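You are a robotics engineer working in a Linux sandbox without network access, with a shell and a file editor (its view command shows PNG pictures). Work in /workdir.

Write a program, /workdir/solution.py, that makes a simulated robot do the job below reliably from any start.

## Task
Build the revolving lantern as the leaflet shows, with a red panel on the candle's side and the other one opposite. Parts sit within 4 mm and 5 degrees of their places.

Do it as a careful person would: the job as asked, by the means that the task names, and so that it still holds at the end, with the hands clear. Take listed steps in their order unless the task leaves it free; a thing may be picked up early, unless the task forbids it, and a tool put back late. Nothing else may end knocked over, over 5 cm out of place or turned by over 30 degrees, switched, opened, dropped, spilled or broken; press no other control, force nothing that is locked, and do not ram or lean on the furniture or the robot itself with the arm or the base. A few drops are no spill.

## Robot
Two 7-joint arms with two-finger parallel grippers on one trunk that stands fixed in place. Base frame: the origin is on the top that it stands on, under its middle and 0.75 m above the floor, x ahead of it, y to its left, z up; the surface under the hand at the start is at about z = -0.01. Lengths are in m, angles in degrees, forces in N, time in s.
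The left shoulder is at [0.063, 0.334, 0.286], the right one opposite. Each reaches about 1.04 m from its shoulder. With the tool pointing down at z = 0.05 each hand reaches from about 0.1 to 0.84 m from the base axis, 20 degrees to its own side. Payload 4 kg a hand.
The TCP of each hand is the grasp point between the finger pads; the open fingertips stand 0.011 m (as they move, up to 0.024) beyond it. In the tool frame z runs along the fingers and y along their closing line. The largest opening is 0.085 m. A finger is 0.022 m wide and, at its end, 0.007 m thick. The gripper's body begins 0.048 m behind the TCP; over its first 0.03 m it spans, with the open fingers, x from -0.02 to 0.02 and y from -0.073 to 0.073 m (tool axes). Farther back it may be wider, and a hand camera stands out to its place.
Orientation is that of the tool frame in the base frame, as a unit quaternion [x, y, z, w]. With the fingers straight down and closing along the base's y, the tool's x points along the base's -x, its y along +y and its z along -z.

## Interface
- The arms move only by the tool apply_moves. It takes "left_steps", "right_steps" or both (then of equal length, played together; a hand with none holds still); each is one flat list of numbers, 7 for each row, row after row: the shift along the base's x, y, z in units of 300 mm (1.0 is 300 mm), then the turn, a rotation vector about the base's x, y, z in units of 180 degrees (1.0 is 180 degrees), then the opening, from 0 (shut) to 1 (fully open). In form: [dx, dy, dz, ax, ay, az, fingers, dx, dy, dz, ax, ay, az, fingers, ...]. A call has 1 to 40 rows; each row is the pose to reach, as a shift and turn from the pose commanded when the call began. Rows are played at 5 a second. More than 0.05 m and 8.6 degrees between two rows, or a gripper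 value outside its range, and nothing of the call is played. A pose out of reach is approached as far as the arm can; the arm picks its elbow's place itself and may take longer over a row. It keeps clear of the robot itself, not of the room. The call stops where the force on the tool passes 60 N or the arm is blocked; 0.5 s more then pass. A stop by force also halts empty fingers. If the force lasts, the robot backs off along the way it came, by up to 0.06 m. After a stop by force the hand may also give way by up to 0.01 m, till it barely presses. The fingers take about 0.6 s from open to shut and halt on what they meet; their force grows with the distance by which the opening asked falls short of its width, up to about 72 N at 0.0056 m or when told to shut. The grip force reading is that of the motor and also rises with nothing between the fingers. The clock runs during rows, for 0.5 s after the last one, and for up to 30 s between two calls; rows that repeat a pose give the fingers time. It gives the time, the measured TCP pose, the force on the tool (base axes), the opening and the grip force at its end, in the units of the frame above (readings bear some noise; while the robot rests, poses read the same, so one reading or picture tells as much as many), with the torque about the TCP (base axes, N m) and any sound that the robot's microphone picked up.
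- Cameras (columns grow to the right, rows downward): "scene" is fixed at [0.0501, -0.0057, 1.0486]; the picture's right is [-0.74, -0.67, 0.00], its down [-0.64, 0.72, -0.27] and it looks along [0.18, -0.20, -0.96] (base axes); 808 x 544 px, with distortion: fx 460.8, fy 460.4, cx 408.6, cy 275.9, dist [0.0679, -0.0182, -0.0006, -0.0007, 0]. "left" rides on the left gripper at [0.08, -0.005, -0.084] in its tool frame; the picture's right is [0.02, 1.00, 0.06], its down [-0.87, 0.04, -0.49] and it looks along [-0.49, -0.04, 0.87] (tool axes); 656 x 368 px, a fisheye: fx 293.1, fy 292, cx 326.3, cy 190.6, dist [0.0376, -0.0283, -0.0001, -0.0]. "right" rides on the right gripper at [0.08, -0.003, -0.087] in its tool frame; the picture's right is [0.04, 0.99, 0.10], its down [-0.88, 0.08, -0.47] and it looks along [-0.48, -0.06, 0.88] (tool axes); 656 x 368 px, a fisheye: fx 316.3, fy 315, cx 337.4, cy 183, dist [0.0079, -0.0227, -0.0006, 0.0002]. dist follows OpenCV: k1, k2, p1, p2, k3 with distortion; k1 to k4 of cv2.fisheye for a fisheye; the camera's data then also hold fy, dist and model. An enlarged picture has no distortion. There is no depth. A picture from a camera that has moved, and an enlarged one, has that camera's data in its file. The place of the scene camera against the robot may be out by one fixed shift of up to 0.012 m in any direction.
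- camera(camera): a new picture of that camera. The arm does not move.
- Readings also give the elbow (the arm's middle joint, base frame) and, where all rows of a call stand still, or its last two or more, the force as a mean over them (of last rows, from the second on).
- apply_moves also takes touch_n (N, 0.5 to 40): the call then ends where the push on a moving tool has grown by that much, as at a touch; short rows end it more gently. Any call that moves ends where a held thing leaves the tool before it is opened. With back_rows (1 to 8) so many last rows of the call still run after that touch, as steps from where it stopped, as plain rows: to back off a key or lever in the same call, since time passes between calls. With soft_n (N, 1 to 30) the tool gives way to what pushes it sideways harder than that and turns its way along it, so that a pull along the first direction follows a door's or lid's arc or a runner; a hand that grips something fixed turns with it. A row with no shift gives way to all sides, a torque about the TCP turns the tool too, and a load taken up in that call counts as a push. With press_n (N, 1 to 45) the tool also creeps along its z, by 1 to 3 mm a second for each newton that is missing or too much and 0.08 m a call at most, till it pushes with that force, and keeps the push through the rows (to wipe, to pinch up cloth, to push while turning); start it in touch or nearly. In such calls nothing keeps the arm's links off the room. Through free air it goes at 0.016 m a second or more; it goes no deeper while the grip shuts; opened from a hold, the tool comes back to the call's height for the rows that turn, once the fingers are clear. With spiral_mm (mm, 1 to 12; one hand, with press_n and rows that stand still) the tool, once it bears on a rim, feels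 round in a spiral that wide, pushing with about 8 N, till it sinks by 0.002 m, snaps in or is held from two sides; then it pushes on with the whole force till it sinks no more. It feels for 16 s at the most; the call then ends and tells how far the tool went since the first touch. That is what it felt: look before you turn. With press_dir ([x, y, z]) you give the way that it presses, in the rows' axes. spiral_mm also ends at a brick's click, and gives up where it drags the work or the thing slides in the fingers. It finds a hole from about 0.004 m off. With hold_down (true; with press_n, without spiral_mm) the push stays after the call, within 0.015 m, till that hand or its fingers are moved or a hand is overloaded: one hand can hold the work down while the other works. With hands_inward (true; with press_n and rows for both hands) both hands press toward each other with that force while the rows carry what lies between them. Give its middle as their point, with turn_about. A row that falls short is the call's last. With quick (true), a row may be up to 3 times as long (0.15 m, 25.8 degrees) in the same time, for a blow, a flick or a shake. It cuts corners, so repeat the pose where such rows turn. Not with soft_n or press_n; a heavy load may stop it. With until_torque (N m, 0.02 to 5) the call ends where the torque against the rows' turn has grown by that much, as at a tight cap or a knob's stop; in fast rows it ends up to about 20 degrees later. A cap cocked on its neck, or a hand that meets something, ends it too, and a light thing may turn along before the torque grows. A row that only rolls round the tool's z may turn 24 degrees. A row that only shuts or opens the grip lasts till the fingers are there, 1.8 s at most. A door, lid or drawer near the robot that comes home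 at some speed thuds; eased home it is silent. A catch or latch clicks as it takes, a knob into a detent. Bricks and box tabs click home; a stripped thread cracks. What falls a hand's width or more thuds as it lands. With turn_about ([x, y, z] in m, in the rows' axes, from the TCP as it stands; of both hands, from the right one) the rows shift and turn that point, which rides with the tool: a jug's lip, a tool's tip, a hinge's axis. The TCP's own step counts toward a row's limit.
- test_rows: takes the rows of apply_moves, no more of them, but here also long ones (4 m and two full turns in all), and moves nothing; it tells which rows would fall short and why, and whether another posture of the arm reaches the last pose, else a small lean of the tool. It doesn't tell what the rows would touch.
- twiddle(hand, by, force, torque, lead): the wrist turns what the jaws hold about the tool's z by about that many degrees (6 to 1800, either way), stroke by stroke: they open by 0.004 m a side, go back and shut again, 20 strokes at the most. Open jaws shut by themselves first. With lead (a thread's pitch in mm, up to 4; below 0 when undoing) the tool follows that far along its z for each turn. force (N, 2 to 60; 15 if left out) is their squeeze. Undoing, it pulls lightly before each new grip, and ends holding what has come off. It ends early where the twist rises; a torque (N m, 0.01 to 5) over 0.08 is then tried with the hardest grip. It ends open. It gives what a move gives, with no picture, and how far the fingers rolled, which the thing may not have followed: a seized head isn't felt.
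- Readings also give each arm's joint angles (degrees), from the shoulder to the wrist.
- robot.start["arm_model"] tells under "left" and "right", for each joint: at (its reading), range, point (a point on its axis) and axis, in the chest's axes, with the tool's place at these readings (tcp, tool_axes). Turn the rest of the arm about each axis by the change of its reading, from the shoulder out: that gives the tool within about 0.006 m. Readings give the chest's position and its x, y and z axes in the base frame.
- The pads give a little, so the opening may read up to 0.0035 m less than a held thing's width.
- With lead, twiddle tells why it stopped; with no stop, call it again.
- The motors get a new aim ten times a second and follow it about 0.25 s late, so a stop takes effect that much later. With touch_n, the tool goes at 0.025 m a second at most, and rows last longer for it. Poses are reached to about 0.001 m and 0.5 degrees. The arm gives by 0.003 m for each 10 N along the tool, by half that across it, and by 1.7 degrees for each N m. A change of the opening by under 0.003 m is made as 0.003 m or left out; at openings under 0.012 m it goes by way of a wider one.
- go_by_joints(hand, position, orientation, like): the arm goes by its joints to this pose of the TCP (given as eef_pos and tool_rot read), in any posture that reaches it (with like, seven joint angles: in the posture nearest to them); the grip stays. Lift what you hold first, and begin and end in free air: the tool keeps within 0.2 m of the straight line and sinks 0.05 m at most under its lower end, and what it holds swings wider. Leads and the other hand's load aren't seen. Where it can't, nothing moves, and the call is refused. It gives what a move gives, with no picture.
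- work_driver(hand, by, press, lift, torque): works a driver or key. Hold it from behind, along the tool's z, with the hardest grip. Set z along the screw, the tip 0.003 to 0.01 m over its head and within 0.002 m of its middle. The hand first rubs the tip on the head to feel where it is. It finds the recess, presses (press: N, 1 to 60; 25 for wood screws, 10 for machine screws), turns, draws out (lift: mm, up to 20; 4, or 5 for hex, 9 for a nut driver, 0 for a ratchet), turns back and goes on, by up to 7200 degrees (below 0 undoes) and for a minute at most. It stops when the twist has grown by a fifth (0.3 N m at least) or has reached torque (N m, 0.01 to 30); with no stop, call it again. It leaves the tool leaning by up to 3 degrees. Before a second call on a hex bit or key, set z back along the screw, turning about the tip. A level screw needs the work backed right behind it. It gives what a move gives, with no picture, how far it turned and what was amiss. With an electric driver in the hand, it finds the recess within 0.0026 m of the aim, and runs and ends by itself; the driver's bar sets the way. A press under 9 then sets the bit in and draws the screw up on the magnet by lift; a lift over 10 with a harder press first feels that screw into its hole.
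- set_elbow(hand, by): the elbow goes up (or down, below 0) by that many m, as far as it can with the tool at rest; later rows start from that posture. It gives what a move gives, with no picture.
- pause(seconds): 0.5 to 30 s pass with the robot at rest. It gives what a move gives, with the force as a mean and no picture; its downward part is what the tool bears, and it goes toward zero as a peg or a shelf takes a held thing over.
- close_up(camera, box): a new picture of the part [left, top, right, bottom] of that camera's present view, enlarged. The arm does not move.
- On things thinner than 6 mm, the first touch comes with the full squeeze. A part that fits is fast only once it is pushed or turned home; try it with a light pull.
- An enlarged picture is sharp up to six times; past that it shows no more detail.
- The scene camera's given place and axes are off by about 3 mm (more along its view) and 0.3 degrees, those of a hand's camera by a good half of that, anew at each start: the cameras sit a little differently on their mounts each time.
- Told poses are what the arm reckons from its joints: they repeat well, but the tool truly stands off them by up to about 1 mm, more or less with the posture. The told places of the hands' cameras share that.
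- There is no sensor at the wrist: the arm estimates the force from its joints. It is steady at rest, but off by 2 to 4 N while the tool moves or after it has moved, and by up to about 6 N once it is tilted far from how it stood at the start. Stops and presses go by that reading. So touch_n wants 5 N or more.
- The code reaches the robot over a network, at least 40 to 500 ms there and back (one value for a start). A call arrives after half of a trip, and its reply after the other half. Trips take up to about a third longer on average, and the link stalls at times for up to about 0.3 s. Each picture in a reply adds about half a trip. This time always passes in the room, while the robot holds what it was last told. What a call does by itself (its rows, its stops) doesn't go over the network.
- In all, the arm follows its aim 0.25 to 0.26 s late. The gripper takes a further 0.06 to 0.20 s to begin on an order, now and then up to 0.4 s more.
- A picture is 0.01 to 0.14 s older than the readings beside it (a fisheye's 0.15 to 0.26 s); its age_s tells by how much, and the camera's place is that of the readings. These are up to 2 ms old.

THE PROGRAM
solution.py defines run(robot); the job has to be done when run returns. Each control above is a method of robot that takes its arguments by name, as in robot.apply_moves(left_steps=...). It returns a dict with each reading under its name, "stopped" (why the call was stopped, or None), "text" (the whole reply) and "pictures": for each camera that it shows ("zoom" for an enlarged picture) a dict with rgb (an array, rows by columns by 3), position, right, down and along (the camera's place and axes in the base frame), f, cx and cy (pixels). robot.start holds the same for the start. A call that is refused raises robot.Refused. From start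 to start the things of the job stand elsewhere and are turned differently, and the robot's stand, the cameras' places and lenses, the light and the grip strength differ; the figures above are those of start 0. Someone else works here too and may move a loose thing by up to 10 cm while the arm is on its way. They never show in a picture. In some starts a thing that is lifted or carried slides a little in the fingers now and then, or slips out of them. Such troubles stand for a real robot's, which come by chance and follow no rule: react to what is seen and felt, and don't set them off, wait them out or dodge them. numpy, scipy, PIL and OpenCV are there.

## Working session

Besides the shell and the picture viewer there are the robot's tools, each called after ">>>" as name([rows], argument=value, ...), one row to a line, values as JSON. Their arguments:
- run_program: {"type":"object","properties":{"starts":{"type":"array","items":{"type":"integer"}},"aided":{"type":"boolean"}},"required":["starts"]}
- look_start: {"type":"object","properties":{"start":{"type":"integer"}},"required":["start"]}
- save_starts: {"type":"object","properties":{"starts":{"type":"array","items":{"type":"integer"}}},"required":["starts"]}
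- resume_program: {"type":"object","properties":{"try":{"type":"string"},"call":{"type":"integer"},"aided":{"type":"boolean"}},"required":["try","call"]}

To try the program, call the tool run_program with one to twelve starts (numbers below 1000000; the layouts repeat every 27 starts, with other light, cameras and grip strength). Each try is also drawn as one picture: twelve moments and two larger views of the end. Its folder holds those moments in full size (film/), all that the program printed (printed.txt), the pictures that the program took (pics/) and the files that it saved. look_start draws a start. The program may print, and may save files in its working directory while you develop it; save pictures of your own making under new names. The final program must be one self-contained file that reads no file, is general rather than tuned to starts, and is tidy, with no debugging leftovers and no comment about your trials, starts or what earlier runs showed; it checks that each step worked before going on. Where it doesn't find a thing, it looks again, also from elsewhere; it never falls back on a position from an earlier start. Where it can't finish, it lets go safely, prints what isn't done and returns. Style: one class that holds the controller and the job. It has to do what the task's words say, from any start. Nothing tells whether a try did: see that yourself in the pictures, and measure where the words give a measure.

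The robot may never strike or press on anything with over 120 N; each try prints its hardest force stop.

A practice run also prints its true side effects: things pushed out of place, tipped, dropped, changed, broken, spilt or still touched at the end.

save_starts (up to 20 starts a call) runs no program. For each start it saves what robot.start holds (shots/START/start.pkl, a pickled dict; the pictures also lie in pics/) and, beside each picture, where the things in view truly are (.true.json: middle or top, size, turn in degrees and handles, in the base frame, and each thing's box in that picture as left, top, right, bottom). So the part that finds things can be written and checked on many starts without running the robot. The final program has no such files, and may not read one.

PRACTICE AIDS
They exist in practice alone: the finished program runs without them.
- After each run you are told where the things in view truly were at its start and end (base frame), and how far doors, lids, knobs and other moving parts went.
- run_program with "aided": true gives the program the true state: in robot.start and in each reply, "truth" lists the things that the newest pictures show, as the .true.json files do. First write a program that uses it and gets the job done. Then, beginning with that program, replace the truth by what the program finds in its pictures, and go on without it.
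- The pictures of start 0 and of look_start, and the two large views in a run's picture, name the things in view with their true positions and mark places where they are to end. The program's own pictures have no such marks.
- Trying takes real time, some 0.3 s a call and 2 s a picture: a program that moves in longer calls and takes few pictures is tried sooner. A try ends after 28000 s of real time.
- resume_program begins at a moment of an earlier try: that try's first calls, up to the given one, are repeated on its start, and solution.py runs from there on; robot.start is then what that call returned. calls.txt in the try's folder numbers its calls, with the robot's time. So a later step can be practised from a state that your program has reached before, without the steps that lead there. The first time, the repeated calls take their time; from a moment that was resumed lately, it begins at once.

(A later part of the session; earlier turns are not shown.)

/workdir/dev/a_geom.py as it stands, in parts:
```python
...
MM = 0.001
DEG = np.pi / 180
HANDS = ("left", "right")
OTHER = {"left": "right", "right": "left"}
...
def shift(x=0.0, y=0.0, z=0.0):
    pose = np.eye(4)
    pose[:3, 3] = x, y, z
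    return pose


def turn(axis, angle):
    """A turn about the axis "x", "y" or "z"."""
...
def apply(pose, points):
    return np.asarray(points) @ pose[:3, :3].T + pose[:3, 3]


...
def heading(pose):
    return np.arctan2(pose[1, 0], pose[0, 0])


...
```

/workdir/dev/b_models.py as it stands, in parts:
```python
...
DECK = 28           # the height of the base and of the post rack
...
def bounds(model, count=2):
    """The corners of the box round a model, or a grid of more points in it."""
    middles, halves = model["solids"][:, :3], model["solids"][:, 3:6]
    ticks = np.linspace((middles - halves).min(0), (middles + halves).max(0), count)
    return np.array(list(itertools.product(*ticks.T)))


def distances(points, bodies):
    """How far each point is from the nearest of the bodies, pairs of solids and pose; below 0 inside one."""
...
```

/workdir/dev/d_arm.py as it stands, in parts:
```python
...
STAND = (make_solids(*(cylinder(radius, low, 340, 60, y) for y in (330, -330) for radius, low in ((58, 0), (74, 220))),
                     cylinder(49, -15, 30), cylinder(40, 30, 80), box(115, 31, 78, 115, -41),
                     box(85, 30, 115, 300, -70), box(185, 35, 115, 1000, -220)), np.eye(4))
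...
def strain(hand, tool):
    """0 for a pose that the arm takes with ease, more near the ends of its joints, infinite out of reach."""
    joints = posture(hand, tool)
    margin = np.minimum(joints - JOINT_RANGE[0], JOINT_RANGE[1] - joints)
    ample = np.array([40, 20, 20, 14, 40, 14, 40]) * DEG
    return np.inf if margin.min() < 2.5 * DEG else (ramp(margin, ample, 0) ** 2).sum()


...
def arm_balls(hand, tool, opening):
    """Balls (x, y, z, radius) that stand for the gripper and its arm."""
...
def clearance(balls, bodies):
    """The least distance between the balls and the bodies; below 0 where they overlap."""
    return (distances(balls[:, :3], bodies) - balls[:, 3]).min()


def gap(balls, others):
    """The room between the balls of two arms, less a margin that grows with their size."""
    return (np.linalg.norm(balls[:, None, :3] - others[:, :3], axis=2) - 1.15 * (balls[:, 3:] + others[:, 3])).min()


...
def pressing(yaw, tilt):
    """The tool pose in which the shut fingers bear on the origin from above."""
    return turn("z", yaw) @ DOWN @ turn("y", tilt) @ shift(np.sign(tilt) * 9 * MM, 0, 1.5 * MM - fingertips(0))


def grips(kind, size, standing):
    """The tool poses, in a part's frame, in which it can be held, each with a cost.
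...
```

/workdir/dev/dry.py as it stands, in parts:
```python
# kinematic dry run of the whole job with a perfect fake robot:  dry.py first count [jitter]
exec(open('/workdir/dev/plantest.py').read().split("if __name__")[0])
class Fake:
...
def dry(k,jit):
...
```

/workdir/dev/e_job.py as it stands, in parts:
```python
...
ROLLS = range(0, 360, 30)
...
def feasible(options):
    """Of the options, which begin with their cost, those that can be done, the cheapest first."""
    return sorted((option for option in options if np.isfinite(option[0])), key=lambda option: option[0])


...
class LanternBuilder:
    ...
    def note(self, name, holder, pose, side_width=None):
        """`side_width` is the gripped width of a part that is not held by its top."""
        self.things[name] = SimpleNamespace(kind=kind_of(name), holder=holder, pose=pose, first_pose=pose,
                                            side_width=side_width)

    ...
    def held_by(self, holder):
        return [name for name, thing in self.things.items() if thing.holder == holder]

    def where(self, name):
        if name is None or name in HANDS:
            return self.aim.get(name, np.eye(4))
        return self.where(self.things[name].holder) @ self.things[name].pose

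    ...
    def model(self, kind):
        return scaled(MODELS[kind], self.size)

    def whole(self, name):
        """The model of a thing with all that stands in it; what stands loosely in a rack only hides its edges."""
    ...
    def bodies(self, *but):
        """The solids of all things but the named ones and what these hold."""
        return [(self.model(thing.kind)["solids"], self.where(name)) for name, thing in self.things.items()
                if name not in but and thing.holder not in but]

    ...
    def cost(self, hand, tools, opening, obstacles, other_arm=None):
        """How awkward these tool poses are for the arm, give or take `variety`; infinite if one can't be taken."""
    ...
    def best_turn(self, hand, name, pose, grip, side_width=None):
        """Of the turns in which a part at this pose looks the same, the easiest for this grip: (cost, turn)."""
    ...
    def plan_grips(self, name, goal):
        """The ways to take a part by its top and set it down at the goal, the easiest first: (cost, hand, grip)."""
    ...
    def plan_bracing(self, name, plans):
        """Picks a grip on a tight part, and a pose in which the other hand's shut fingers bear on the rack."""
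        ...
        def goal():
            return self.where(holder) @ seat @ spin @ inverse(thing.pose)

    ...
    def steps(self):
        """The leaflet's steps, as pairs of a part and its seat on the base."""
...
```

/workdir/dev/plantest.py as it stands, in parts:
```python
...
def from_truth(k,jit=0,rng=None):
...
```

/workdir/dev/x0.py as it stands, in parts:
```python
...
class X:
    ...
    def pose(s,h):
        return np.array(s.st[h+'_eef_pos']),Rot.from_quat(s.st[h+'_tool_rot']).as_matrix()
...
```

View /workdir/runs/029_start16/film.png

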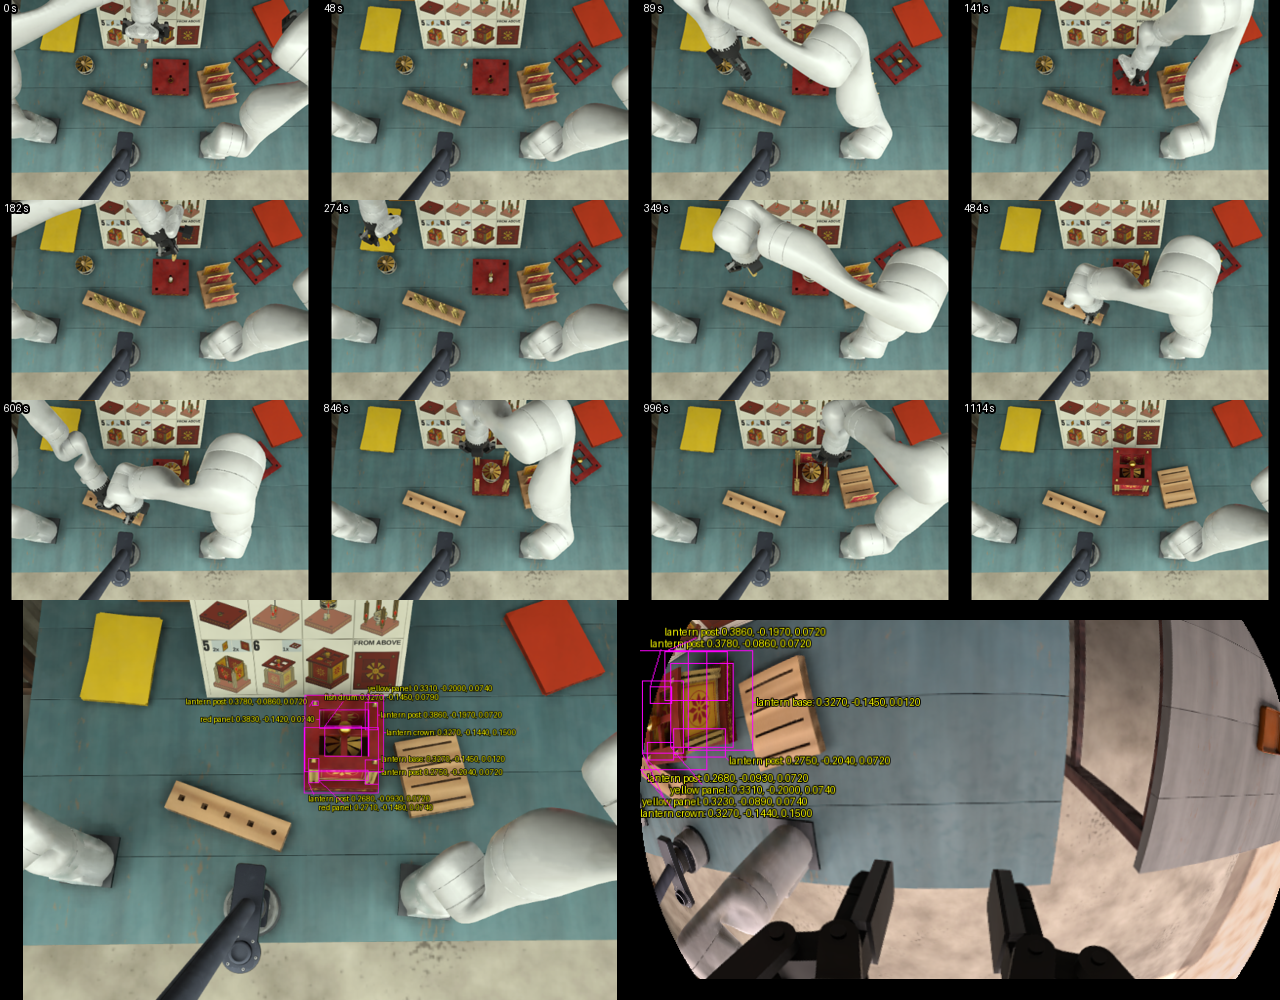

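>>> run_program(starts=[20,21,22,23,24,25,26])

```text
start 20: the program ran to its end; ended at 902 s after 453 calls; force stops 0; side effects: none; picture: runs/030_start20/film.png
truly, at the start (base frame, m): lantern base middle [0.291, -0.206, 0.014], turned -87.0 degrees; lantern post middle [0.157, 0.124, 0.077], turned 102.0 degrees; lantern post middle [0.203, -0.078, 0.077], turned 103.0 degrees; lantern post middle [0.18, 0.023, 0.077], turned 16.0 degrees; lantern post middle [0.191, -0.027, 0.077], turned 103.0 degrees; spindle middle [0.169, 0.074, 0.049], turned 37.0 degrees; short candle middle [0.241, 0.194, 0.011], turned -24.0 degrees; fish drum middle [0.158, -0.172, 0.023], turned -160.0 degrees; red panel middle [0.255, -0.433, 0.055], turned -69.0 degrees; yellow panel middle [0.217, -0.448, 0.055], turned -69.0 degrees; yellow panel middle [0.294, -0.418, 0.055], turned 111.0 degrees; red panel middle [0.332, -0.403, 0.055], turned 111.0 degrees; lantern crown middle [0.404, -0.665, 0.015], turned -162.0 degrees; panel rack middle [0.275, -0.425, 0.007], turned -69.0 degrees; leaflet middle [0.606, -0.236, 0.122], turned -64.0 degrees; post rack middle [0.18, 0.023, 0.009], turned -77.0 degrees
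truly, at the end (base frame, m): lantern base middle [0.291, -0.206, 0.014], turned -87.0 degrees; lantern post middle [0.236, -0.267, 0.077], turned -87.0 degrees; lantern post middle [0.346, -0.145, 0.077], turned 93.0 degrees; lantern post middle [0.23, -0.151, 0.077], turned 3.0 degrees; lantern post middle [0.352, -0.261, 0.077], turned 3.0 degrees; spindle middle [0.291, -0.206, 0.049], turned -64.0 degrees; short candle middle [0.269, -0.208, 0.04], turned 70.0 degrees; fish drum middle [0.291, -0.206, 0.085], turned -157.0 degrees; red panel middle [0.35, -0.203, 0.08], turned -87.0 degrees; yellow panel middle [0.289, -0.147, 0.08], turned 3.0 degrees; yellow panel middle [0.295, -0.263, 0.08], turned -177.0 degrees; red panel middle [0.234, -0.209, 0.08], turned -87.0 degrees; lantern crown middle [0.291, -0.205, 0.158], turned 3.0 degrees; panel rack middle [0.275, -0.425, 0.007], turned -68.0 degrees
The lantern is built.

start 21: the program ran to its end; ended at 954 s after 453 calls; force stops 0; side effects: none; picture: runs/030_start21/film.png
truly, at the start (base frame, m): lantern base middle [0.14, 0.187, 0.013], turned 95.0 degrees; lantern post middle [0.232, 0.353, 0.072], turned 109.0 degrees; lantern post middle [0.195, 0.495, 0.072], turned 107.0 degrees; lantern post middle [0.22, 0.4, 0.072], turned -76.0 degrees; lantern post middle [0.245, 0.305, 0.072], turned 15.0 degrees; spindle middle [0.207, 0.447, 0.045], turned 149.0 degrees; short candle middle [0.343, 0.366, 0.01], turned -89.0 degrees; fish drum middle [0.35, 0.202, 0.021], turned 103.0 degrees; red panel middle [0.195, -0.024, 0.051], turned -106.0 degrees; yellow panel middle [0.157, -0.013, 0.051], turned 74.0 degrees; yellow panel middle [0.119, -0.003, 0.051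], turned -106.0 degrees; red panel middle [0.232, -0.034, 0.051], turned 74.0 degrees; lantern crown middle [0.356, -0.259, 0.014], turned -1.0 degrees; leaflet middle [0.571, 0.111, 0.136], turned -91.0 degrees; stack of craft paper middle [0.443, 0.703, 0.0], turned -54.0 degrees; panel rack middle [0.176, -0.018, 0.006], turned -106.0 degrees
truly, at the end (base frame, m): lantern base middle [0.14, 0.188, 0.013], turned 96.0 degrees; lantern post middle [0.081, 0.237, 0.072], turned -85.0 degrees; lantern post middle [0.091, 0.128, 0.072], turned 5.0 degrees; lantern post middle [0.2, 0.138, 0.072], turned -174.0 degrees; lantern post middle [0.19, 0.247, 0.072], turned 5.0 degrees; spindle middle [0.141, 0.187, 0.045], turned 140.0 degrees; short candle middle [0.161, 0.189, 0.038], turned -68.0 degrees; fish drum middle [0.141, 0.187, 0.08], turned -11.0 degrees; red panel middle [0.195, 0.193, 0.075], turned -85.0 degrees; yellow panel middle [0.136, 0.242, 0.075], turned 6.0 degrees; yellow panel middle [0.146, 0.132, 0.075], turned -174.0 degrees; red panel middle [0.087, 0.182, 0.075], turned 96.0 degrees; lantern crown middle [0.141, 0.188, 0.149], turned 95.0 degrees; stack of craft paper middle [0.443, 0.703, 0.0], turned -54.0 degrees; post rack middle [0.219, 0.399, 0.008], turned -75.0 degrees
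The lantern is built.

start 22: the program ran to its end; ended at 1092 s after 489 calls; force stops 0; side effects: none; picture: runs/030_start22/film.png
truly, at the start (base frame, m): lantern base middle [0.246, -0.25, 0.014], turned 178.0 degrees; lantern post middle [0.103, 0.112, 0.074], turned 100.0 degrees; lantern post middle [0.138, -0.084, 0.074], turned 10.0 degrees; lantern post middle [0.121, 0.014, 0.074], turned 100.0 degrees; lantern post middle [0.129, -0.035, 0.074], turned -174.0 degrees; spindle middle [0.112, 0.063, 0.047], turned 70.0 degrees; short candle middle [0.156, 0.199, 0.011], turned -143.0 degrees; fish drum middle [0.283, -0.035, 0.022], turned -15.0 degrees; red panel middle [0.217, -0.416, 0.053], turned 77.0 degrees; yellow panel middle [0.178, -0.407, 0.053], turned 77.0 degrees; yellow panel middle [0.294, -0.434, 0.053], turned -103.0 degrees; red panel middle [0.255, -0.425, 0.053], turned -103.0 degrees; lantern crown middle [0.323, -0.638, 0.015], turned -56.0 degrees; leaflet middle [0.569, -0.175, 0.127], turned -107.0 degrees; stack of craft paper middle [0.578, -0.684, 0.001], turned 77.0 degrees; panel rack middle [0.236, -0.421, 0.007], turned -103.0 degrees
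truly, at the end (base frame, m): lantern base middle [0.244, -0.249, 0.014], turned 177.0 degrees; lantern post middle [0.185, -0.302, 0.074], turned 177.0 degrees; lantern post middle [0.302, -0.196, 0.074], turned -3.0 degrees; lantern post middle [0.191, -0.19, 0.074], turned 87.0 degrees; lantern post middle [0.297, -0.307, 0.074], turned 177.0 degrees; spindle middle [0.244, -0.249, 0.047], turned -119.0 degrees; short candle middle [0.245, -0.227, 0.039], turned -25.0 degrees; fish drum middle [0.244, -0.249, 0.081], turned -108.0 degrees; red panel middle [0.246, -0.193, 0.076], turned 177.0 degrees; yellow panel middle [0.188, -0.247, 0.076], turned -93.0 degrees; yellow panel middle [0.299, -0.252, 0.076], turned -93.0 degrees; red panel middle [0.241, -0.304, 0.076], turned -3.0 degrees; lantern crown middle [0.244, -0.249, 0.152], turned 178.0 degrees; panel rack middle [0.235, -0.421, 0.007], turned -103.0 degrees
The lantern is built.

start 23: the program ran to its end; ended at 772 s after 437 calls; force stops 0; side effects: none; picture: runs/030_start23/film.png
truly, at the start (base frame, m): 
truly, at the end (base frame, m): 
the two hands find no room at the post rack; trying again
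the two hands find no room at the post rack; trying again
the two hands find no room at the post rack; trying again
the two hands find no room at the post rack; trying again
the two hands find no room at the post rack; trying again
the two hands find no room at the post rack; trying again
the two hands find no room at the post rack; trying again
the two hands find no room at the post rack; trying again
the two hands find no room at the post rack; trying again
the two hands find no room at the post rack; trying again
the two hands find no room at the post rack; trying again
Not done, because the two hands find no room at the post rack. Still to be built in: post 4, red panel 1, yellow panel 2, yellow panel 1, red panel 2, crown.

start 24: the program ran to its end; ended at 1240 s after 492 calls; force stops 0; side effects: none; picture: runs/030_start24/film.png
truly, at the start (base frame, m): lantern base middle [0.229, -0.089, 0.009], turned -80.0 degrees; lantern post middle [0.172, 0.278, 0.069], turned -177.0 degrees; lantern post middle [0.191, 0.081, 0.069], turned 5.0 degrees; lantern post middle [0.182, 0.18, 0.069], turned 100.0 degrees; lantern post middle [0.186, 0.13, 0.069], turned 95.0 degrees; spindle middle [0.177, 0.229, 0.042], turned -10.0 degrees; short candle middle [0.061, 0.122, 0.006], turned -99.0 degrees; fish drum middle [0.31, 0.279, 0.017], turned 79.0 degrees; red panel middle [0.223, -0.298, 0.048], turned -72.0 degrees; yellow panel middle [0.298, -0.273, 0.048], turned -72.0 degrees; yellow panel middle [0.26, -0.286, 0.048], turned 108.0 degrees; red panel middle [0.185, -0.311, 0.048], turned 108.0 degrees; lantern crown middle [0.204, -0.497, 0.01], turned -168.0 degrees; stack of craft paper middle [0.598, -0.593, -0.004],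 turned -71.0 degrees; leaflet middle [0.559, -0.105, 0.113], turned -84.0 degrees; post rack middle [0.182, 0.18, 0.004], turned -85.0 degrees
truly, at the end (base frame, m): lantern base middle [0.228, -0.088, 0.009], turned -80.0 degrees; lantern post middle [0.183, -0.153, 0.069], turned -80.0 degrees; lantern post middle [0.273, -0.024, 0.069], turned 10.0 degrees; lantern post middle [0.163, -0.044, 0.069], turned -170.0 degrees; lantern post middle [0.292, -0.133, 0.069], turned 101.0 degrees; spindle middle [0.228, -0.088, 0.042], turned 63.0 degrees; short candle middle [0.207, -0.092, 0.034], turned -60.0 degrees; fish drum middle [0.227, -0.088, 0.076], turned 43.0 degrees; red panel middle [0.282, -0.078, 0.072], turned -80.0 degrees; yellow panel middle [0.217, -0.033, 0.072], turned 10.0 degrees; yellow panel middle [0.237, -0.143, 0.072], turned -170.0 degrees; red panel middle [0.173, -0.098, 0.072], turned -80.0 degrees; lantern crown middle [0.228, -0.089, 0.147], turned -170.0 degrees
the crown slipped out of the right hand; trying again
The lantern is built.

start 25: the program ran to its end; ended at 766 s after 411 calls; force stops 0; side effects: none; picture: runs/030_start25/film.png
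truly, at the start (base frame, m): lantern base middle [0.336, 0.252, 0.018], turned 101.0 degrees; lantern post middle [0.215, 0.592, 0.076], turned 84.0 degrees; lantern post middle [0.211, 0.544, 0.076], turned 177.0 degrees; lantern post middle [0.208, 0.496, 0.076], turned 84.0 degrees; lantern post middle [0.204, 0.448, 0.076], turned -7.0 degrees; spindle middle [0.2, 0.4, 0.05], turned 49.0 degrees; short candle middle [0.258, 0.697, 0.015], turned -105.0 degrees; fish drum middle [0.384, 0.407, 0.026], turned -7.0 degrees; red panel middle [0.169, 0.063, 0.056], turned -89.0 degrees; yellow panel middle [0.13, 0.062, 0.056], turned -89.0 degrees; yellow panel middle [0.092, 0.061, 0.056], turned -89.0 degrees; red panel middle [0.209, 0.063, 0.056], turned -89.0 degrees; lantern crown middle [0.334, -0.189, 0.019], turned 48.0 degrees; stack of craft paper middle [0.591, 0.661, 0.006], turned -43.0 degrees; post rack middle [0.208, 0.496, 0.013], turned -94.0 degrees; leaflet middle [0.57, 0.276, 0.137], turned -99.0 degrees
truly, at the end (base frame, m): lantern base middle [0.336, 0.251, 0.018], turned 101.0 degrees; lantern post middle [0.293, 0.188, 0.076], turned 11.0 degrees; lantern post middle [0.399, 0.209, 0.076], turned 101.0 degrees; lantern post middle [0.273, 0.294, 0.076], turned 11.0 degrees; lantern post middle [0.378, 0.314, 0.076], turned 11.0 degrees; spindle middle [0.336, 0.251, 0.05], turned -44.0 degrees; short candle middle [0.355, 0.255, 0.042], turned 175.0 degrees; fish drum middle [0.335, 0.251, 0.083], turned -60.0 degrees; red panel middle [0.389, 0.261, 0.079], turned -79.0 degrees; yellow panel middle [0.326, 0.304, 0.079], turned 11.0 degrees; yellow panel middle [0.346, 0.198, 0.079], turned 11.0 degrees; red panel middle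 [0.283, 0.24, 0.079], turned -79.0 degrees; lantern crown middle [0.336, 0.252, 0.152], turned 11.0 degrees; post rack middle [0.207, 0.495, 0.013], turned -95.0 degrees
The lantern is built.

start 26: the program ran to its end; ended at 916 s after 447 calls; force stops 0; side effects: none; picture: runs/030_start26/film.png
truly, at the start (base frame, m): lantern base middle [0.191, 0.062, 0.018], turned -99.0 degrees; lantern post middle [0.195, 0.31, 0.078], turned 92.0 degrees; lantern post middle [0.197, 0.26, 0.078], turned 2.0 degrees; lantern post middle [0.193, 0.36, 0.078], turned 92.0 degrees; lantern post middle [0.191, 0.41, 0.078], turned 92.0 degrees; spindle middle [0.189, 0.46, 0.051], turned 163.0 degrees; short candle middle [0.367, 0.15, 0.014], turned -126.0 degrees; fish drum middle [0.339, 0.332, 0.026], turned -126.0 degrees; red panel middle [0.118, -0.119, 0.057], turned 65.0 degrees; yellow panel middle [0.154, -0.136, 0.057], turned 65.0 degrees; yellow panel middle [0.191, -0.153, 0.057], turned 65.0 degrees; red panel middle [0.227, -0.17, 0.057], turned 65.0 degrees; lantern crown middle [0.265, -0.382, 0.019], turned -161.0 degrees; leaflet middle [0.552, 0.103, 0.13], turned -87.0 degrees; panel rack middle [0.173, -0.144, 0.01], turned -115.0 degrees; post rack middle [0.193, 0.36, 0.012], turned -88.0 degrees
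truly, at the end (base frame, m): lantern base middle [0.191, 0.062, 0.018], turned -99.0 degrees; lantern post middle [0.145, 0.127, 0.078], turned 81.0 degrees; lantern post middle [0.256, 0.109, 0.078], turned -10.0 degrees; lantern post middle [0.237, -0.002, 0.078], turned 171.0 degrees; lantern post middle [0.126, 0.016, 0.078], turned -9.0 degrees; spindle middle [0.191, 0.063, 0.051], turned 60.0 degrees; short candle middle [0.17, 0.066, 0.043], turned 180.0 degrees; fish drum middle [0.191, 0.063, 0.086], turned -164.0 degrees; red panel middle [0.136, 0.071, 0.081], turned 81.0 degrees; yellow panel middle [0.2, 0.118, 0.081], turned -9.0 degrees; yellow panel middle [0.181, 0.007, 0.081], turned -9.0 degrees; red panel middle [0.247, 0.053, 0.081], turned 81.0 degrees; lantern crown middle [0.192, 0.063, 0.157], turned -99.0 degrees; stack of craft paper middle [0.531, 0.557, 0.005], turned -128.0 degrees; post rack middle [0.192, 0.36, 0.012], turned -88.0 degrees
The lantern is built.
```

View /workdir/runs/030_start23/film.png

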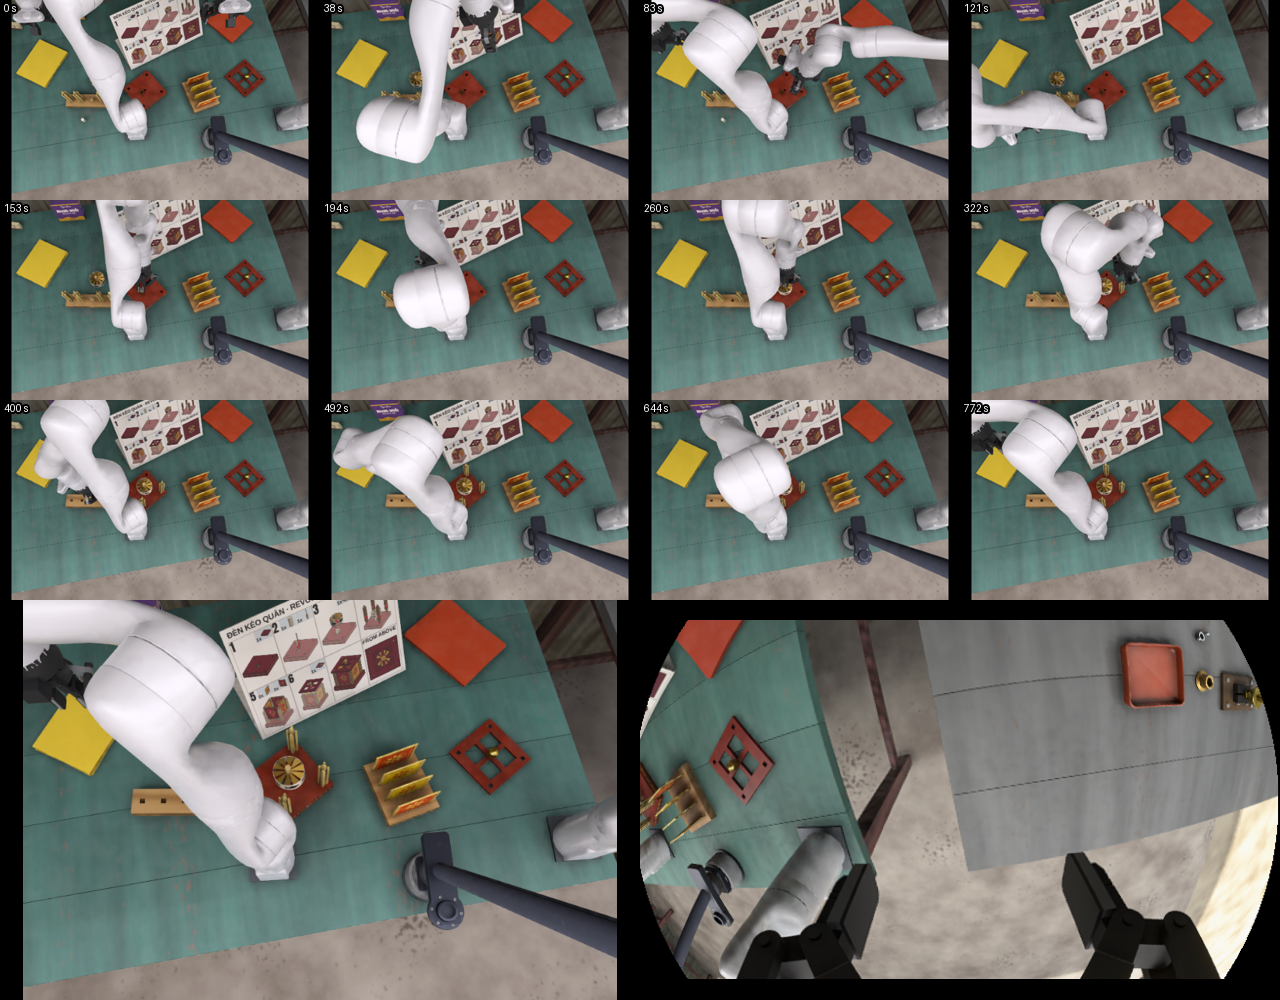

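>>> save_starts(starts=[14,15,16,17,18,19,20,21,22,23,24,25,26])

```text
shots/14: start.pkl, pics/000_scene.true.json, pics/000_right.true.json, pics/000_left.true.json
shots/15: start.pkl, pics/000_scene.true.json, pics/000_right.true.json, pics/000_left.true.json
shots/16: start.pkl, pics/000_scene.true.json, pics/000_right.true.json, pics/000_left.true.json
shots/17: start.pkl, pics/000_scene.true.json, pics/000_right.true.json, pics/000_left.true.json
shots/18: start.pkl, pics/000_scene.true.json, pics/000_right.true.json, pics/000_left.true.json
shots/19: start.pkl, pics/000_scene.true.json, pics/000_right.true.json, pics/000_left.true.json
shots/20: start.pkl, pics/000_scene.true.json, pics/000_right.true.json, pics/000_left.true.json
shots/21: start.pkl, pics/000_scene.true.json, pics/000_right.true.json, pics/000_left.true.json
shots/22: start.pkl, pics/000_scene.true.json, pics/000_right.true.json, pics/000_left.true.json
shots/23: start.pkl, 
shots/24: start.pkl, pics/000_scene.true.json, pics/000_right.true.json, pics/000_left.true.json
shots/25: start.pkl, pics/000_scene.true.json, pics/000_right.true.json, pics/000_left.true.json
shots/26: start.pkl, pics/000_scene.true.json, pics/000_right.true.json, pics/000_left.true.json
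```

```bash
cd /workdir && sed -n 12,40p dev/plantest.py; tail -12 dev/dry.py
```

```text
        if g(tn): t=g(tn)[0];B.note(n,None,shift(*t['centre'][:2],B.table)@turn('z',(t['yaw']+dy)*DEG))
    if 'post rack' not in B.things:
        P=np.array(sorted([t['centre'] for t in g('lantern post')+g('spindle')],key=lambda c:c[1]));d=P[-1]-P[0]
        B.note('post rack',None,shift(*P.mean(0)[:2],B.table)@turn('z',np.arctan2(d[1],d[0])))
    if 'panel rack' not in B.things:
        P=g('red panel')+g('yellow panel')
        if P: B.note('panel rack',None,shift(*np.mean([t['centre'] for t in P],0)[:2],B.table)@turn('z',P[0]['yaw']*DEG))
    rack=B.where('post rack');seats=sorted(B.rack_seats('post rack'),key=lambda s:-(rack@s)[1,3])
    sp=g('spindle');i=int(np.argmin([np.linalg.norm((rack@s)[:2,3]-sp[0]['centre'][:2]) for s in seats])) if sp else 2
    B.note('spindle','post rack',seats.pop(i))
    for n,s in enumerate(seats,1): B.note(f'post {n}','post rack',s)
    if 'panel rack' in B.things:
        for n,s in zip(('red panel 1','yellow panel 1','yellow panel 2','red panel 2'),B.rack_seats('panel rack')): B.note(n,'panel rack',s)
    return B
if __name__=='__main__':
  for k in (map(int,sys.argv[1:]) if sys.argv[1:] else range(14)):
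    B=from_truth(k);out=[];t0=time.time()
    for name,seat in B.steps():
        if name not in B.things: out.append('?');continue
        try:
            pl=B.plan_grips(name,B.where('base')@seat);c,h,G=pl[0]
            out.append(f'{name[:2]}:{h[0]}{np.degrees(np.arcsin(G[2,0])):.0f}/{c:.1f}')
            if name=='post 4':
                h,G,br=B.plan_bracing(name,pl);out.append(f'[{h[0]}{np.degrees(np.arcsin(G[2,0])):.0f}]')
        except RuntimeError as e: out.append('FAIL '+str(e))
        B.note(name,'base',seat)
    print(k,' '.join(out),round(time.time()-t0))
    B.homes=dict(B.things);return B
if __name__=='__main__':
  a,n=int(sys.argv[1]),int(sys.argv[2]);jit=float(sys.argv[3]) if sys.argv[3:] else 0
  for k in range(a,a+n):
    B=dry(k,jit);t0=time.time()
    try:
        for h in HANDS: B.park(h)
        for sp in SURVEY: B.overview(*sp)
        for name,seat in B.steps():
            if name in B.things: B.take(name,B.where('base')@seat);B.insert(name,'base',seat)
    except RuntimeError as e: B.notes.append('FAIL '+str(e))
    print(k,*B.notes,round(time.time()-t0),flush=True)
```

>>> save_starts(starts=[50,77,104,131])

```text
shots/50: start.pkl, pics/000_scene.true.json, pics/000_right.true.json, pics/000_left.true.json
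shots/77: start.pkl, 
shots/104: start.pkl, pics/000_scene.true.json, pics/000_right.true.json, pics/000_left.true.json
shots/131: start.pkl, 
```

```bash
cd /workdir && python3 - <<'EOF'
exec(open('/workdir/dev/plantest.py').read().split("if __name__")[0])
for k in [*range(27),50,77,104,131]:
    try: B=from_truth(k)
    except Exception as e: print(k,'--',repr(e));continue
    print(k,f'{B.size:.2f}',*[f"{n[:6]} {np.rint(B.where(n)[:2,3]*1000).astype(int)}" + (f" {heading(B.where(n))/DEG:.0f}" if n in('base','post rack') else '') for n in('base','post rack','post 4','panel rack','candle','drum','crown') if n in B.things])
EOF
```

```text
0 1.07 base [ 136 -167] 176 post r [210  85] 90 post 4 [211  32] panel  [ 299 -372] candle [95 13] drum [ 307 -170] crown [ 279 -604]
1 0.99 base [205 -21] 7 post r [235 282] 93 post 4 [241 183] panel  [ 338 -192] candle [155 249] drum [355 216] crown [ 369 -399]
2 1.04 base [ 341 -104] 88 post r [108 110] 94 post 4 [115   7] panel  [ 352 -317] candle [375 248] drum [  91 -156] crown [ 306 -502]
3 0.96 base [ 331 -161] 151 post r [178  34] -91 post 4 [176 -62] panel  [ 226 -371] candle [416 171] drum [345 352] crown [ 264 -565]
4 1.05 base [ 319 -163] 165 post r [211  79] -98 post 4 [196 -25] panel  [ 343 -374] candle [275 339] drum [345 255] crown [ 372 -619]
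5 1.02 base [309 129] 143 post r [209 402] 74 post 4 [181 304] panel  [215 -56] candle [419 550] drum [134 146] crown [ 327 -288]
6 1.05 base [ 333 -122] 14 post r [209 131] -71 post 4 [243  31] panel  [ 211 -323] candle [414  29] drum [ 132 -172] crown [ 378 -538]
7 0.93 base [ 279 -274] -178 post r [161 -23] 63 post 4 [ 119 -107] panel  [ 236 -448] candle [429 -99] drum [326 -58] crown [ 302 -663]
8 1.07 base [ 245 -245] 175 post r [231  11] -89 post 4 [232 -43] panel  [ 269 -421] candle [134 134] drum [415 -42] crown [  29 -559]
9 1.06 base [192  94] 157 post r [235 349] -96 post 4 [229 296] panel  [ 288 -120] candle [385 240] drum [357 296] crown [ 305 -420]
10 1.05 base [ 261 -212] 178 post r [121 -29] 85 post 4 [ 111 -133] panel  [ 261 -420] candle [429   0] drum [347 165] crown [ 239 -669]
11 1.03 base [ 191 -171] 25 post r [123 115] -103 post 4 [100  15] panel  [ 345 -367] candle [256   7] drum [300 189] crown [ 111 -637]
12 0.93 base [183 -61] -177 post r [254 252] 84 post 4 [244 159] panel  [ 221 -241] candle [ 15 234] drum [365 167] crown [ 284 -533]
13 0.97 base [198 -21] -1 post r [161 247] -92 post 4 [158 150] panel  [ 228 -190] candle [284 237] drum [344 157] crown [ 233 -438]
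14 0.93 base [ 284 -262] -176 post r [ 114 -132] 78 post 4 [  95 -223] panel  [ 364 -426] candle [322 -66] drum [ 380 -117] crown [ 267 -676]
15 0.96 base [227  27] -157 post r [197 318] 80 post 4 [180 224] panel  [ 317 -221] candle [350 435] drum [319 221] crown [ 224 -444]
16 0.99 base [ 328 -144] -176 post r [176  71] -105 post 4 [150 -25] panel  [ 303 -335] candle [367 -37] drum [345 215] crown [ 430 -506]
17 1.02 base [282 -98] -177 post r [223 129] -87 post 4 [228  27] panel  [ 287 -282] candle [144  57] drum [379 214] crown [ 239 -488]
18 0.93 base [327 -51] -175 post r [275 197] -94 post 4 [272 150] panel  [ 290 -226] candle [88 27] drum [426 181] crown [ 230 -446]
19 0.96 base [ 252 -213] -175 post r [197  53] 111 post 4 [214   8] panel  [ 210 -403] candle [296 -88] drum [  23 -202] crown [ 154 -592]
20 1.03 base [ 291 -206] -177 post r [180  23] -77 post 4 [203 -78] panel  [ 275 -425] candle [241 194] drum [ 158 -172] crown [ 404 -665]
21 0.98 base [140 187] 5 post r [220 400] 105 post 4 [245 305] panel  [176 -18] candle [343 366] drum [350 202] crown [ 356 -259]
22 0.99 base [ 246 -250] 88 post r [121  14] 100 post 4 [138 -84] panel  [ 236 -421] candle [156 199] drum [283 -35] crown [ 323 -638]
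23 -- IndexError('list index out of range')
24 0.99 base [229 -89] -170 post r [182 180] -85 post 4 [191  81] panel  [ 242 -292] candle [ 61 122] drum [310 279] crown [ 204 -497]
25 0.96 base [336 252] 11 post r [208 496] -94 post 4 [205 448] panel  [150  62] candle [258 697] drum [384 407] crown [ 334 -189]
26 1.01 base [191  62] 171 post r [193 360] -88 post 4 [197 259] panel  [ 173 -144] candle [367 150] drum [339 332] crown [ 265 -382]
50 0.93 base [231 284] 126 post r [199 517] 85 post 4 [191 425] panel  [202  37] candle [115 559] drum [300 499] crown [ 266 -179]
77 -- IndexError('list index out of range')
104 0.93 base [231 284] 126 post r [199 517] 85 post 4 [191 425] panel  [202  37] candle [115 559] drum [300 499] crown [ 266 -179]
131 -- IndexError('list index out of range')
```

```bash
cd /workdir && export OMP_NUM_THREADS=1 OPENBLAS_NUM_THREADS=1 && rm -rf shots/23 && cp -r shots/50 shots/23 && sed -i 's/k%14/k%27/' dev/dry.py && cat > tmp/br.py <<'EOF'
exec(open('/workdir/dev/dry.py').read().split("\nif __name__")[0])
def upto(k,jit=0,last='post 4'):
    B=dry(k,jit)
    for h in HANDS: B.aim[h]=B.rest[h]
    for name,seat in list(B.steps()):
        if name==last: return B,name,seat
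        B.note(name,'base',seat)
if __name__=='__main__':
  for k in map(int,sys.argv[1:]):
    B,name,seat=upto(k);goal=B.where('base')@seat;print(k,'goal',goal[:3,3])
    print([(h[0],round(np.degrees(np.arcsin(G[2,0]))),round(c,1)) for c,h,G in B.plan_grips(name,goal)])
    rack, x = B.where("post rack"), B.things[name].pose[0, 3] / (MM * B.size)
    obstacles= B.obstacles("post rack") + [(B.whole(part)["solids"], B.where(part)) for part in B.held_by("post rack")]
    for hand,(c,g),sp in itertools.product(HANDS,grips('post',B.size,True),range(4)):
        G=turn('z',sp*np.pi/2)@g;T=B.where(name)@G
        c1=B.cost(hand,[T,shift(z=.05)@T,shift(z=.2)@T],.034,B.obstacles(name))
        if np.isinf(c1): continue
        puller = np.vstack([arm_balls(hand, shift(z=up) @ T, 0.035) for up in (0, 0.05, 0.1)]);o=[]
        for at,yaw,tilt in itertools.product([a for a in (x-75,x+75,x-125,x+125) if abs(a)<110],ROLLS,(25,-25,35,-35,45,-45,55,-55)):
            br=rack @ B.seat(at, 0, DECK)@pressing(yaw*DEG,tilt*DEG)
            o.append((round(B.cost(OTHER[hand],[br@shift(z=-b) for b in(0,.1,.24)],0,obstacles,puller),1),round(at-x),yaw,tilt))
        o=feasible(o);print(' ',hand,round(np.degrees(np.arcsin(G[2,0]))),np.round(T[:2,2],1),round(c1,1),'goal',round(B.best_turn(hand,name,goal,G)[0],1),len(o),[tuple(map(float,a)) for a in o[:2]])
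EOF
python3 tmp/br.py 23 | awk 'NR<3 || !/ 0 \[\]/'; python3 tmp/br.py 25 | awk 'NR<3 || !/ 0 \[\]/'
```

```text
23 goal [0.243 0.357 0.021]
[('l', -12, np.float64(2.0)), ('l', -24, np.float64(2.0)), ('l', 24, np.float64(2.5)), ('l', 12, np.float64(2.6)), ('l', -36, np.float64(2.8)), ('l', 36, np.float64(3.4)), ('l', -46, np.float64(4.6)), ('l', 46, np.float64(6.2)), ('l', -54, np.float64(7.7))]
25 goal [0.379 0.315 0.027]
[('l', 12, np.float64(1.5)), ('l', -12, np.float64(1.6)), ('l', 24, np.float64(1.9)), ('l', -24, np.float64(2.0)), ('l', 36, np.float64(2.7)), ('l', -36, np.float64(2.8)), ('l', 46, np.float64(4.0)), ('l', -46, np.float64(4.1)), ('l', 54, np.float64(6.7)), ('l', -54, np.float64(6.7)), ('r', 36, np.float64(9.7)), ('r', 46, np.float64(10.5)), ('r', -36, np.float64(11.4)), ('r', -46, np.float64(11.8)), ('r', -54, np.float64(12.2))]
  right 36 [0.  0.6] 3.8 goal 3.8 29 [(0.4, -75.0, 60.0, -35.0), (0.5, -125.0, 60.0, -35.0)]
  right -36 [0.  0.6] 4.4 goal 3.8 41 [(0.1, -75.0, 30.0, -25.0), (0.1, -125.0, 60.0, -25.0)]
  right 46 [0.1 0.7] 3.9 goal 4.0 35 [(0.1, -125.0, 60.0, -25.0), (0.2, -75.0, 60.0, -25.0)]
  right -46 [0.1 0.7] 3.3 goal 4.5 49 [(0.1, -75.0, 30.0, -25.0), (0.1, -125.0, 60.0, -25.0)]
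  right 54 [0.1 0.8] 4.2 goal inf 41 [(0.1, -75.0, 30.0, -25.0), (0.1, -125.0, 60.0, -25.0)]
  right -54 [0.1 0.8] 2.8 goal 4.7 58 [(0.1, -75.0, 30.0, -25.0), (0.1, -125.0, 60.0, -25.0)]
```

```bash
cd /workdir && export OMP_NUM_THREADS=1 OPENBLAS_NUM_THREADS=1 && python3 - <<'EOF'
exec(open('/workdir/tmp/br.py').read().split("\nif __name__=='__main__':\n  for")[0])
B,name,seat=upto(23)
print([ (n,B.where(n)[:2,3]) for n in B.things if n.startswith('post ') and n[-1].isdigit()])
for (c,g),sp in itertools.product(grips('post',B.size,True),range(4)):
    G=turn('z',sp*np.pi/2)@g;T=B.where(name)@G;o=[]
    if np.isinf(strain('right',T)): continue
    for up in (0,.05,.1,.2):
        b=arm_balls('right',shift(z=up)@T,.034)
        o.append(f"[s{strain('right',shift(z=up)@T):.1f} b{clearance(b,B.bodies(name))*1000:.0f} st{clearance(b,[STAND])*1000:.0f} g{gap(b,arm_balls('left',B.rest['left'],.08))*1000:.0f}]")
    print(round(np.degrees(np.arcsin(G[2,0]))),np.round(T[:2,2],1),*o)
EOF
```

```text
[('post 1', array([0.219, 0.211])), ('post 2', array([0.158, 0.296])), ('post 3', array([0.304, 0.272])), ('post 4', array([0.191, 0.425]))]
12 [0.  0.2] [s0.0 b81 st13 g-21] [s0.3 b114 st13 g-22] [sinf b137 st17 g-26] [sinf b205 st11 g-29]
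24 [0.  0.4] [s0.0 b60 st5 g-8] [s0.0 b104 st8 g-12] [s0.0 b138 st9 g-13] [s0.0 b206 st9 g-15]
-24 [0.  0.4] [s0.8 b31 st1 g-8] [s0.9 b79 st1 g-12] [sinf b128 st1 g-13] [sinf b206 st9 g-15]
36 [0.  0.6] [s0.0 b36 st5 g32] [s0.0 b81 st1 g19] [s0.0 b129 st1 g12] [s0.0 b207 st15 g-6]
-36 [0.  0.6] [s0.5 b8 st5 g32] [s0.6 b53 st1 g19] [s0.7 b102 st1 g12] [s0.8 b201 st15 g-4]
46 [0.1 0.7] [s0.0 b16 st2 g77] [s0.0 b61 st-4 g49] [s0.0 b109 st-5 g13] [s0.0 b207 st12 g-10]
-46 [0.1 0.7] [s0.0 b-4 st6 g77] [s0.0 b32 st-4 g58] [s0.1 b79 st-5 g36] [s0.5 b178 st12 g1]
54 [0.1 0.8] [s1.0 b3 st-1 g102] [s0.4 b44 st-5 g60] [s0.0 b92 st-8 g22] [s0.0 b191 st4 g-4]
-54 [0.1 0.8] [s0.4 b-8 st8 g116] [s0.2 b15 st-5 g91] [s0.0 b61 st-8 g57] [s0.0 b159 st4 g8]
```

```bash
cd /workdir && export OMP_NUM_THREADS=1 OPENBLAS_NUM_THREADS=1 && cat > tmp/br2.py <<'EOF'
exec(open('/workdir/tmp/br.py').read().split("\nif __name__=='__main__':\n  for")[0])
_ch=cheapest
def cheapest(o,t):
    global last;last=feasible(o)[0][0] if feasible(o) else np.inf;return _ch(o,t)
def ev(B,name,goal):
    try: h,G,br=B.plan_bracing(name,B.plan_grips(name,goal));return f"{h[0]}{np.degrees(np.arcsin(G[2,0])):.0f}/{last:.1f}"
    except RuntimeError: return '--'
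if sys.argv[1]=='all':
  for k in range(27):
    B,name,seat=upto(k);t=time.time();print(k,ev(B,name,B.where('base')@seat),f'{time.time()-t:.0f}s',end=' | ',flush=True)
else:
  for k in map(int,sys.argv[1:]):
    B,name,seat=upto(k);rack=B.where('post rack');print(k)
    for x,y,a in itertools.product((0,.02,-.02),(0,.03,-.03),(0,15,-15)):
        B.note('post rack',None,rack@shift(x,y)@turn('z',a*DEG))
        room=distances(apply(B.where('post rack'),bounds(B.model('post rack'),9)),[STAND,*B.bodies('post rack')]).min()
        print((x,y,a),f'{room*1000:.0f}',ev(B,name,B.where('base')@seat),end=' | ',flush=True)
EOF
(python3 tmp/br2.py all > tmp/o1 2>&1 & python3 tmp/br2.py 23 25 > tmp/o2 2>&1; wait); cat tmp/o1; echo; cat tmp/o2
```

```text
0 r12/1.8 3s | 1 r12/2.0 3s | 2 r-0/2.4 2s | 3 r12/1.8 3s | 4 r12/1.7 3s | 5 r36/6.6 2s | 6 r12/1.6 3s | 7 r12/1.9 3s | 8 r12/1.7 3s | 9 r24/2.9 1s | 10 r12/2.0 3s | 11 r-0/3.2 2s | 12 r12/1.9 3s | 13 r12/1.8 2s | 14 r-24/5.3 1s | 15 r24/2.1 2s | 16 r12/1.7 3s | 17 r-0/1.8 3s | 18 r12/1.9 3s | 19 r12/1.8 3s | 20 r-0/1.7 3s | 21 r36/4.0 2s | 22 r-0/1.8 3s | 23 -- 1s | 24 r12/1.8 3s | 25 r36/10.1 1s | 26 r24/2.3 2s | 
23
(0, 0, 0) 32 -- | (0, 0, 15) 27 r46/10.1 | (0, 0, -15) 50 -- | (0, 0.03, 0) 47 -- | (0, 0.03, 15) 41 r24/11.1 | (0, 0.03, -15) 42 -- | (0, -0.03, 0) 16 r46/9.7 | (0, -0.03, 15) 19 r36/10.3 | (0, -0.03, -15) 31 -- | (0.02, 0, 0) 48 -- | (0.02, 0, 15) 46 r36/10.5 | (0.02, 0, -15) 65 -- | (0.02, 0.03, 0) 63 -- | (0.02, 0.03, 15) 57 r36/10.5 | (0.02, 0.03, -15) 61 -- | (0.02, -0.03, 0) 36 r46/10.1 | (0.02, -0.03, 15) 38 r36/10.6 | (0.02, -0.03, -15) 46 -- | (-0.02, 0, 0) 17 -- | (-0.02, 0, 15) 8 r36/9.7 | (-0.02, 0, -15) 35 -- | (-0.02, 0.03, 0) 32 -- | (-0.02, 0.03, 15) 26 -- | (-0.02, 0.03, -15) 24 -- | (-0.02, -0.03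, 0) -2 r36/9.2 | (-0.02, -0.03, 15) 1 r36/9.9 | (-0.02, -0.03, -15) 15 -- | 25
(0, 0, 0) 63 r36/10.1 | (0, 0, 15) 72 r36/9.7 | (0, 0, -15) 45 -- | (0, 0.03, 0) 61 r36/9.4 | (0, 0.03, 15) 64 r36/9.8 | (0, 0.03, -15) 67 -- | (0, -0.03, 0) 37 -- | (0, -0.03, 15) 63 r36/9.6 | (0, -0.03, -15) 24 -- | (0.02, 0, 0) 52 r36/9.8 | (0.02, 0, 15) 53 r36/9.3 | (0.02, 0, -15) 33 -- | (0.02, 0.03, 0) 41 r36/9.0 | (0.02, 0.03, 15) 45 r36/9.5 | (0.02, 0.03, -15) 50 r-54/17.7 | (0.02, -0.03, 0) 27 -- | (0.02, -0.03, 15) 56 r-36/10.7 | (0.02, -0.03, -15) 9 -- | (-0.02, 0, 0) 73 r46/10.5 | (-0.02, 0, 15) 91 r36/9.9 | (-0.02, 0, -15) 59 -- | (-0.02, 0.03, 0) 80 r36/9.7 | (-0.02, 0.03, 15) 83 r36/9.8 | (-0.02, 0.03, -15) 80 -- | (-0.02, -0.03, 0) 50 -- | (-0.02, -0.03, 15) 73 r36/9.8 | (-0.02, -0.03, -15) 41 -- | 
```

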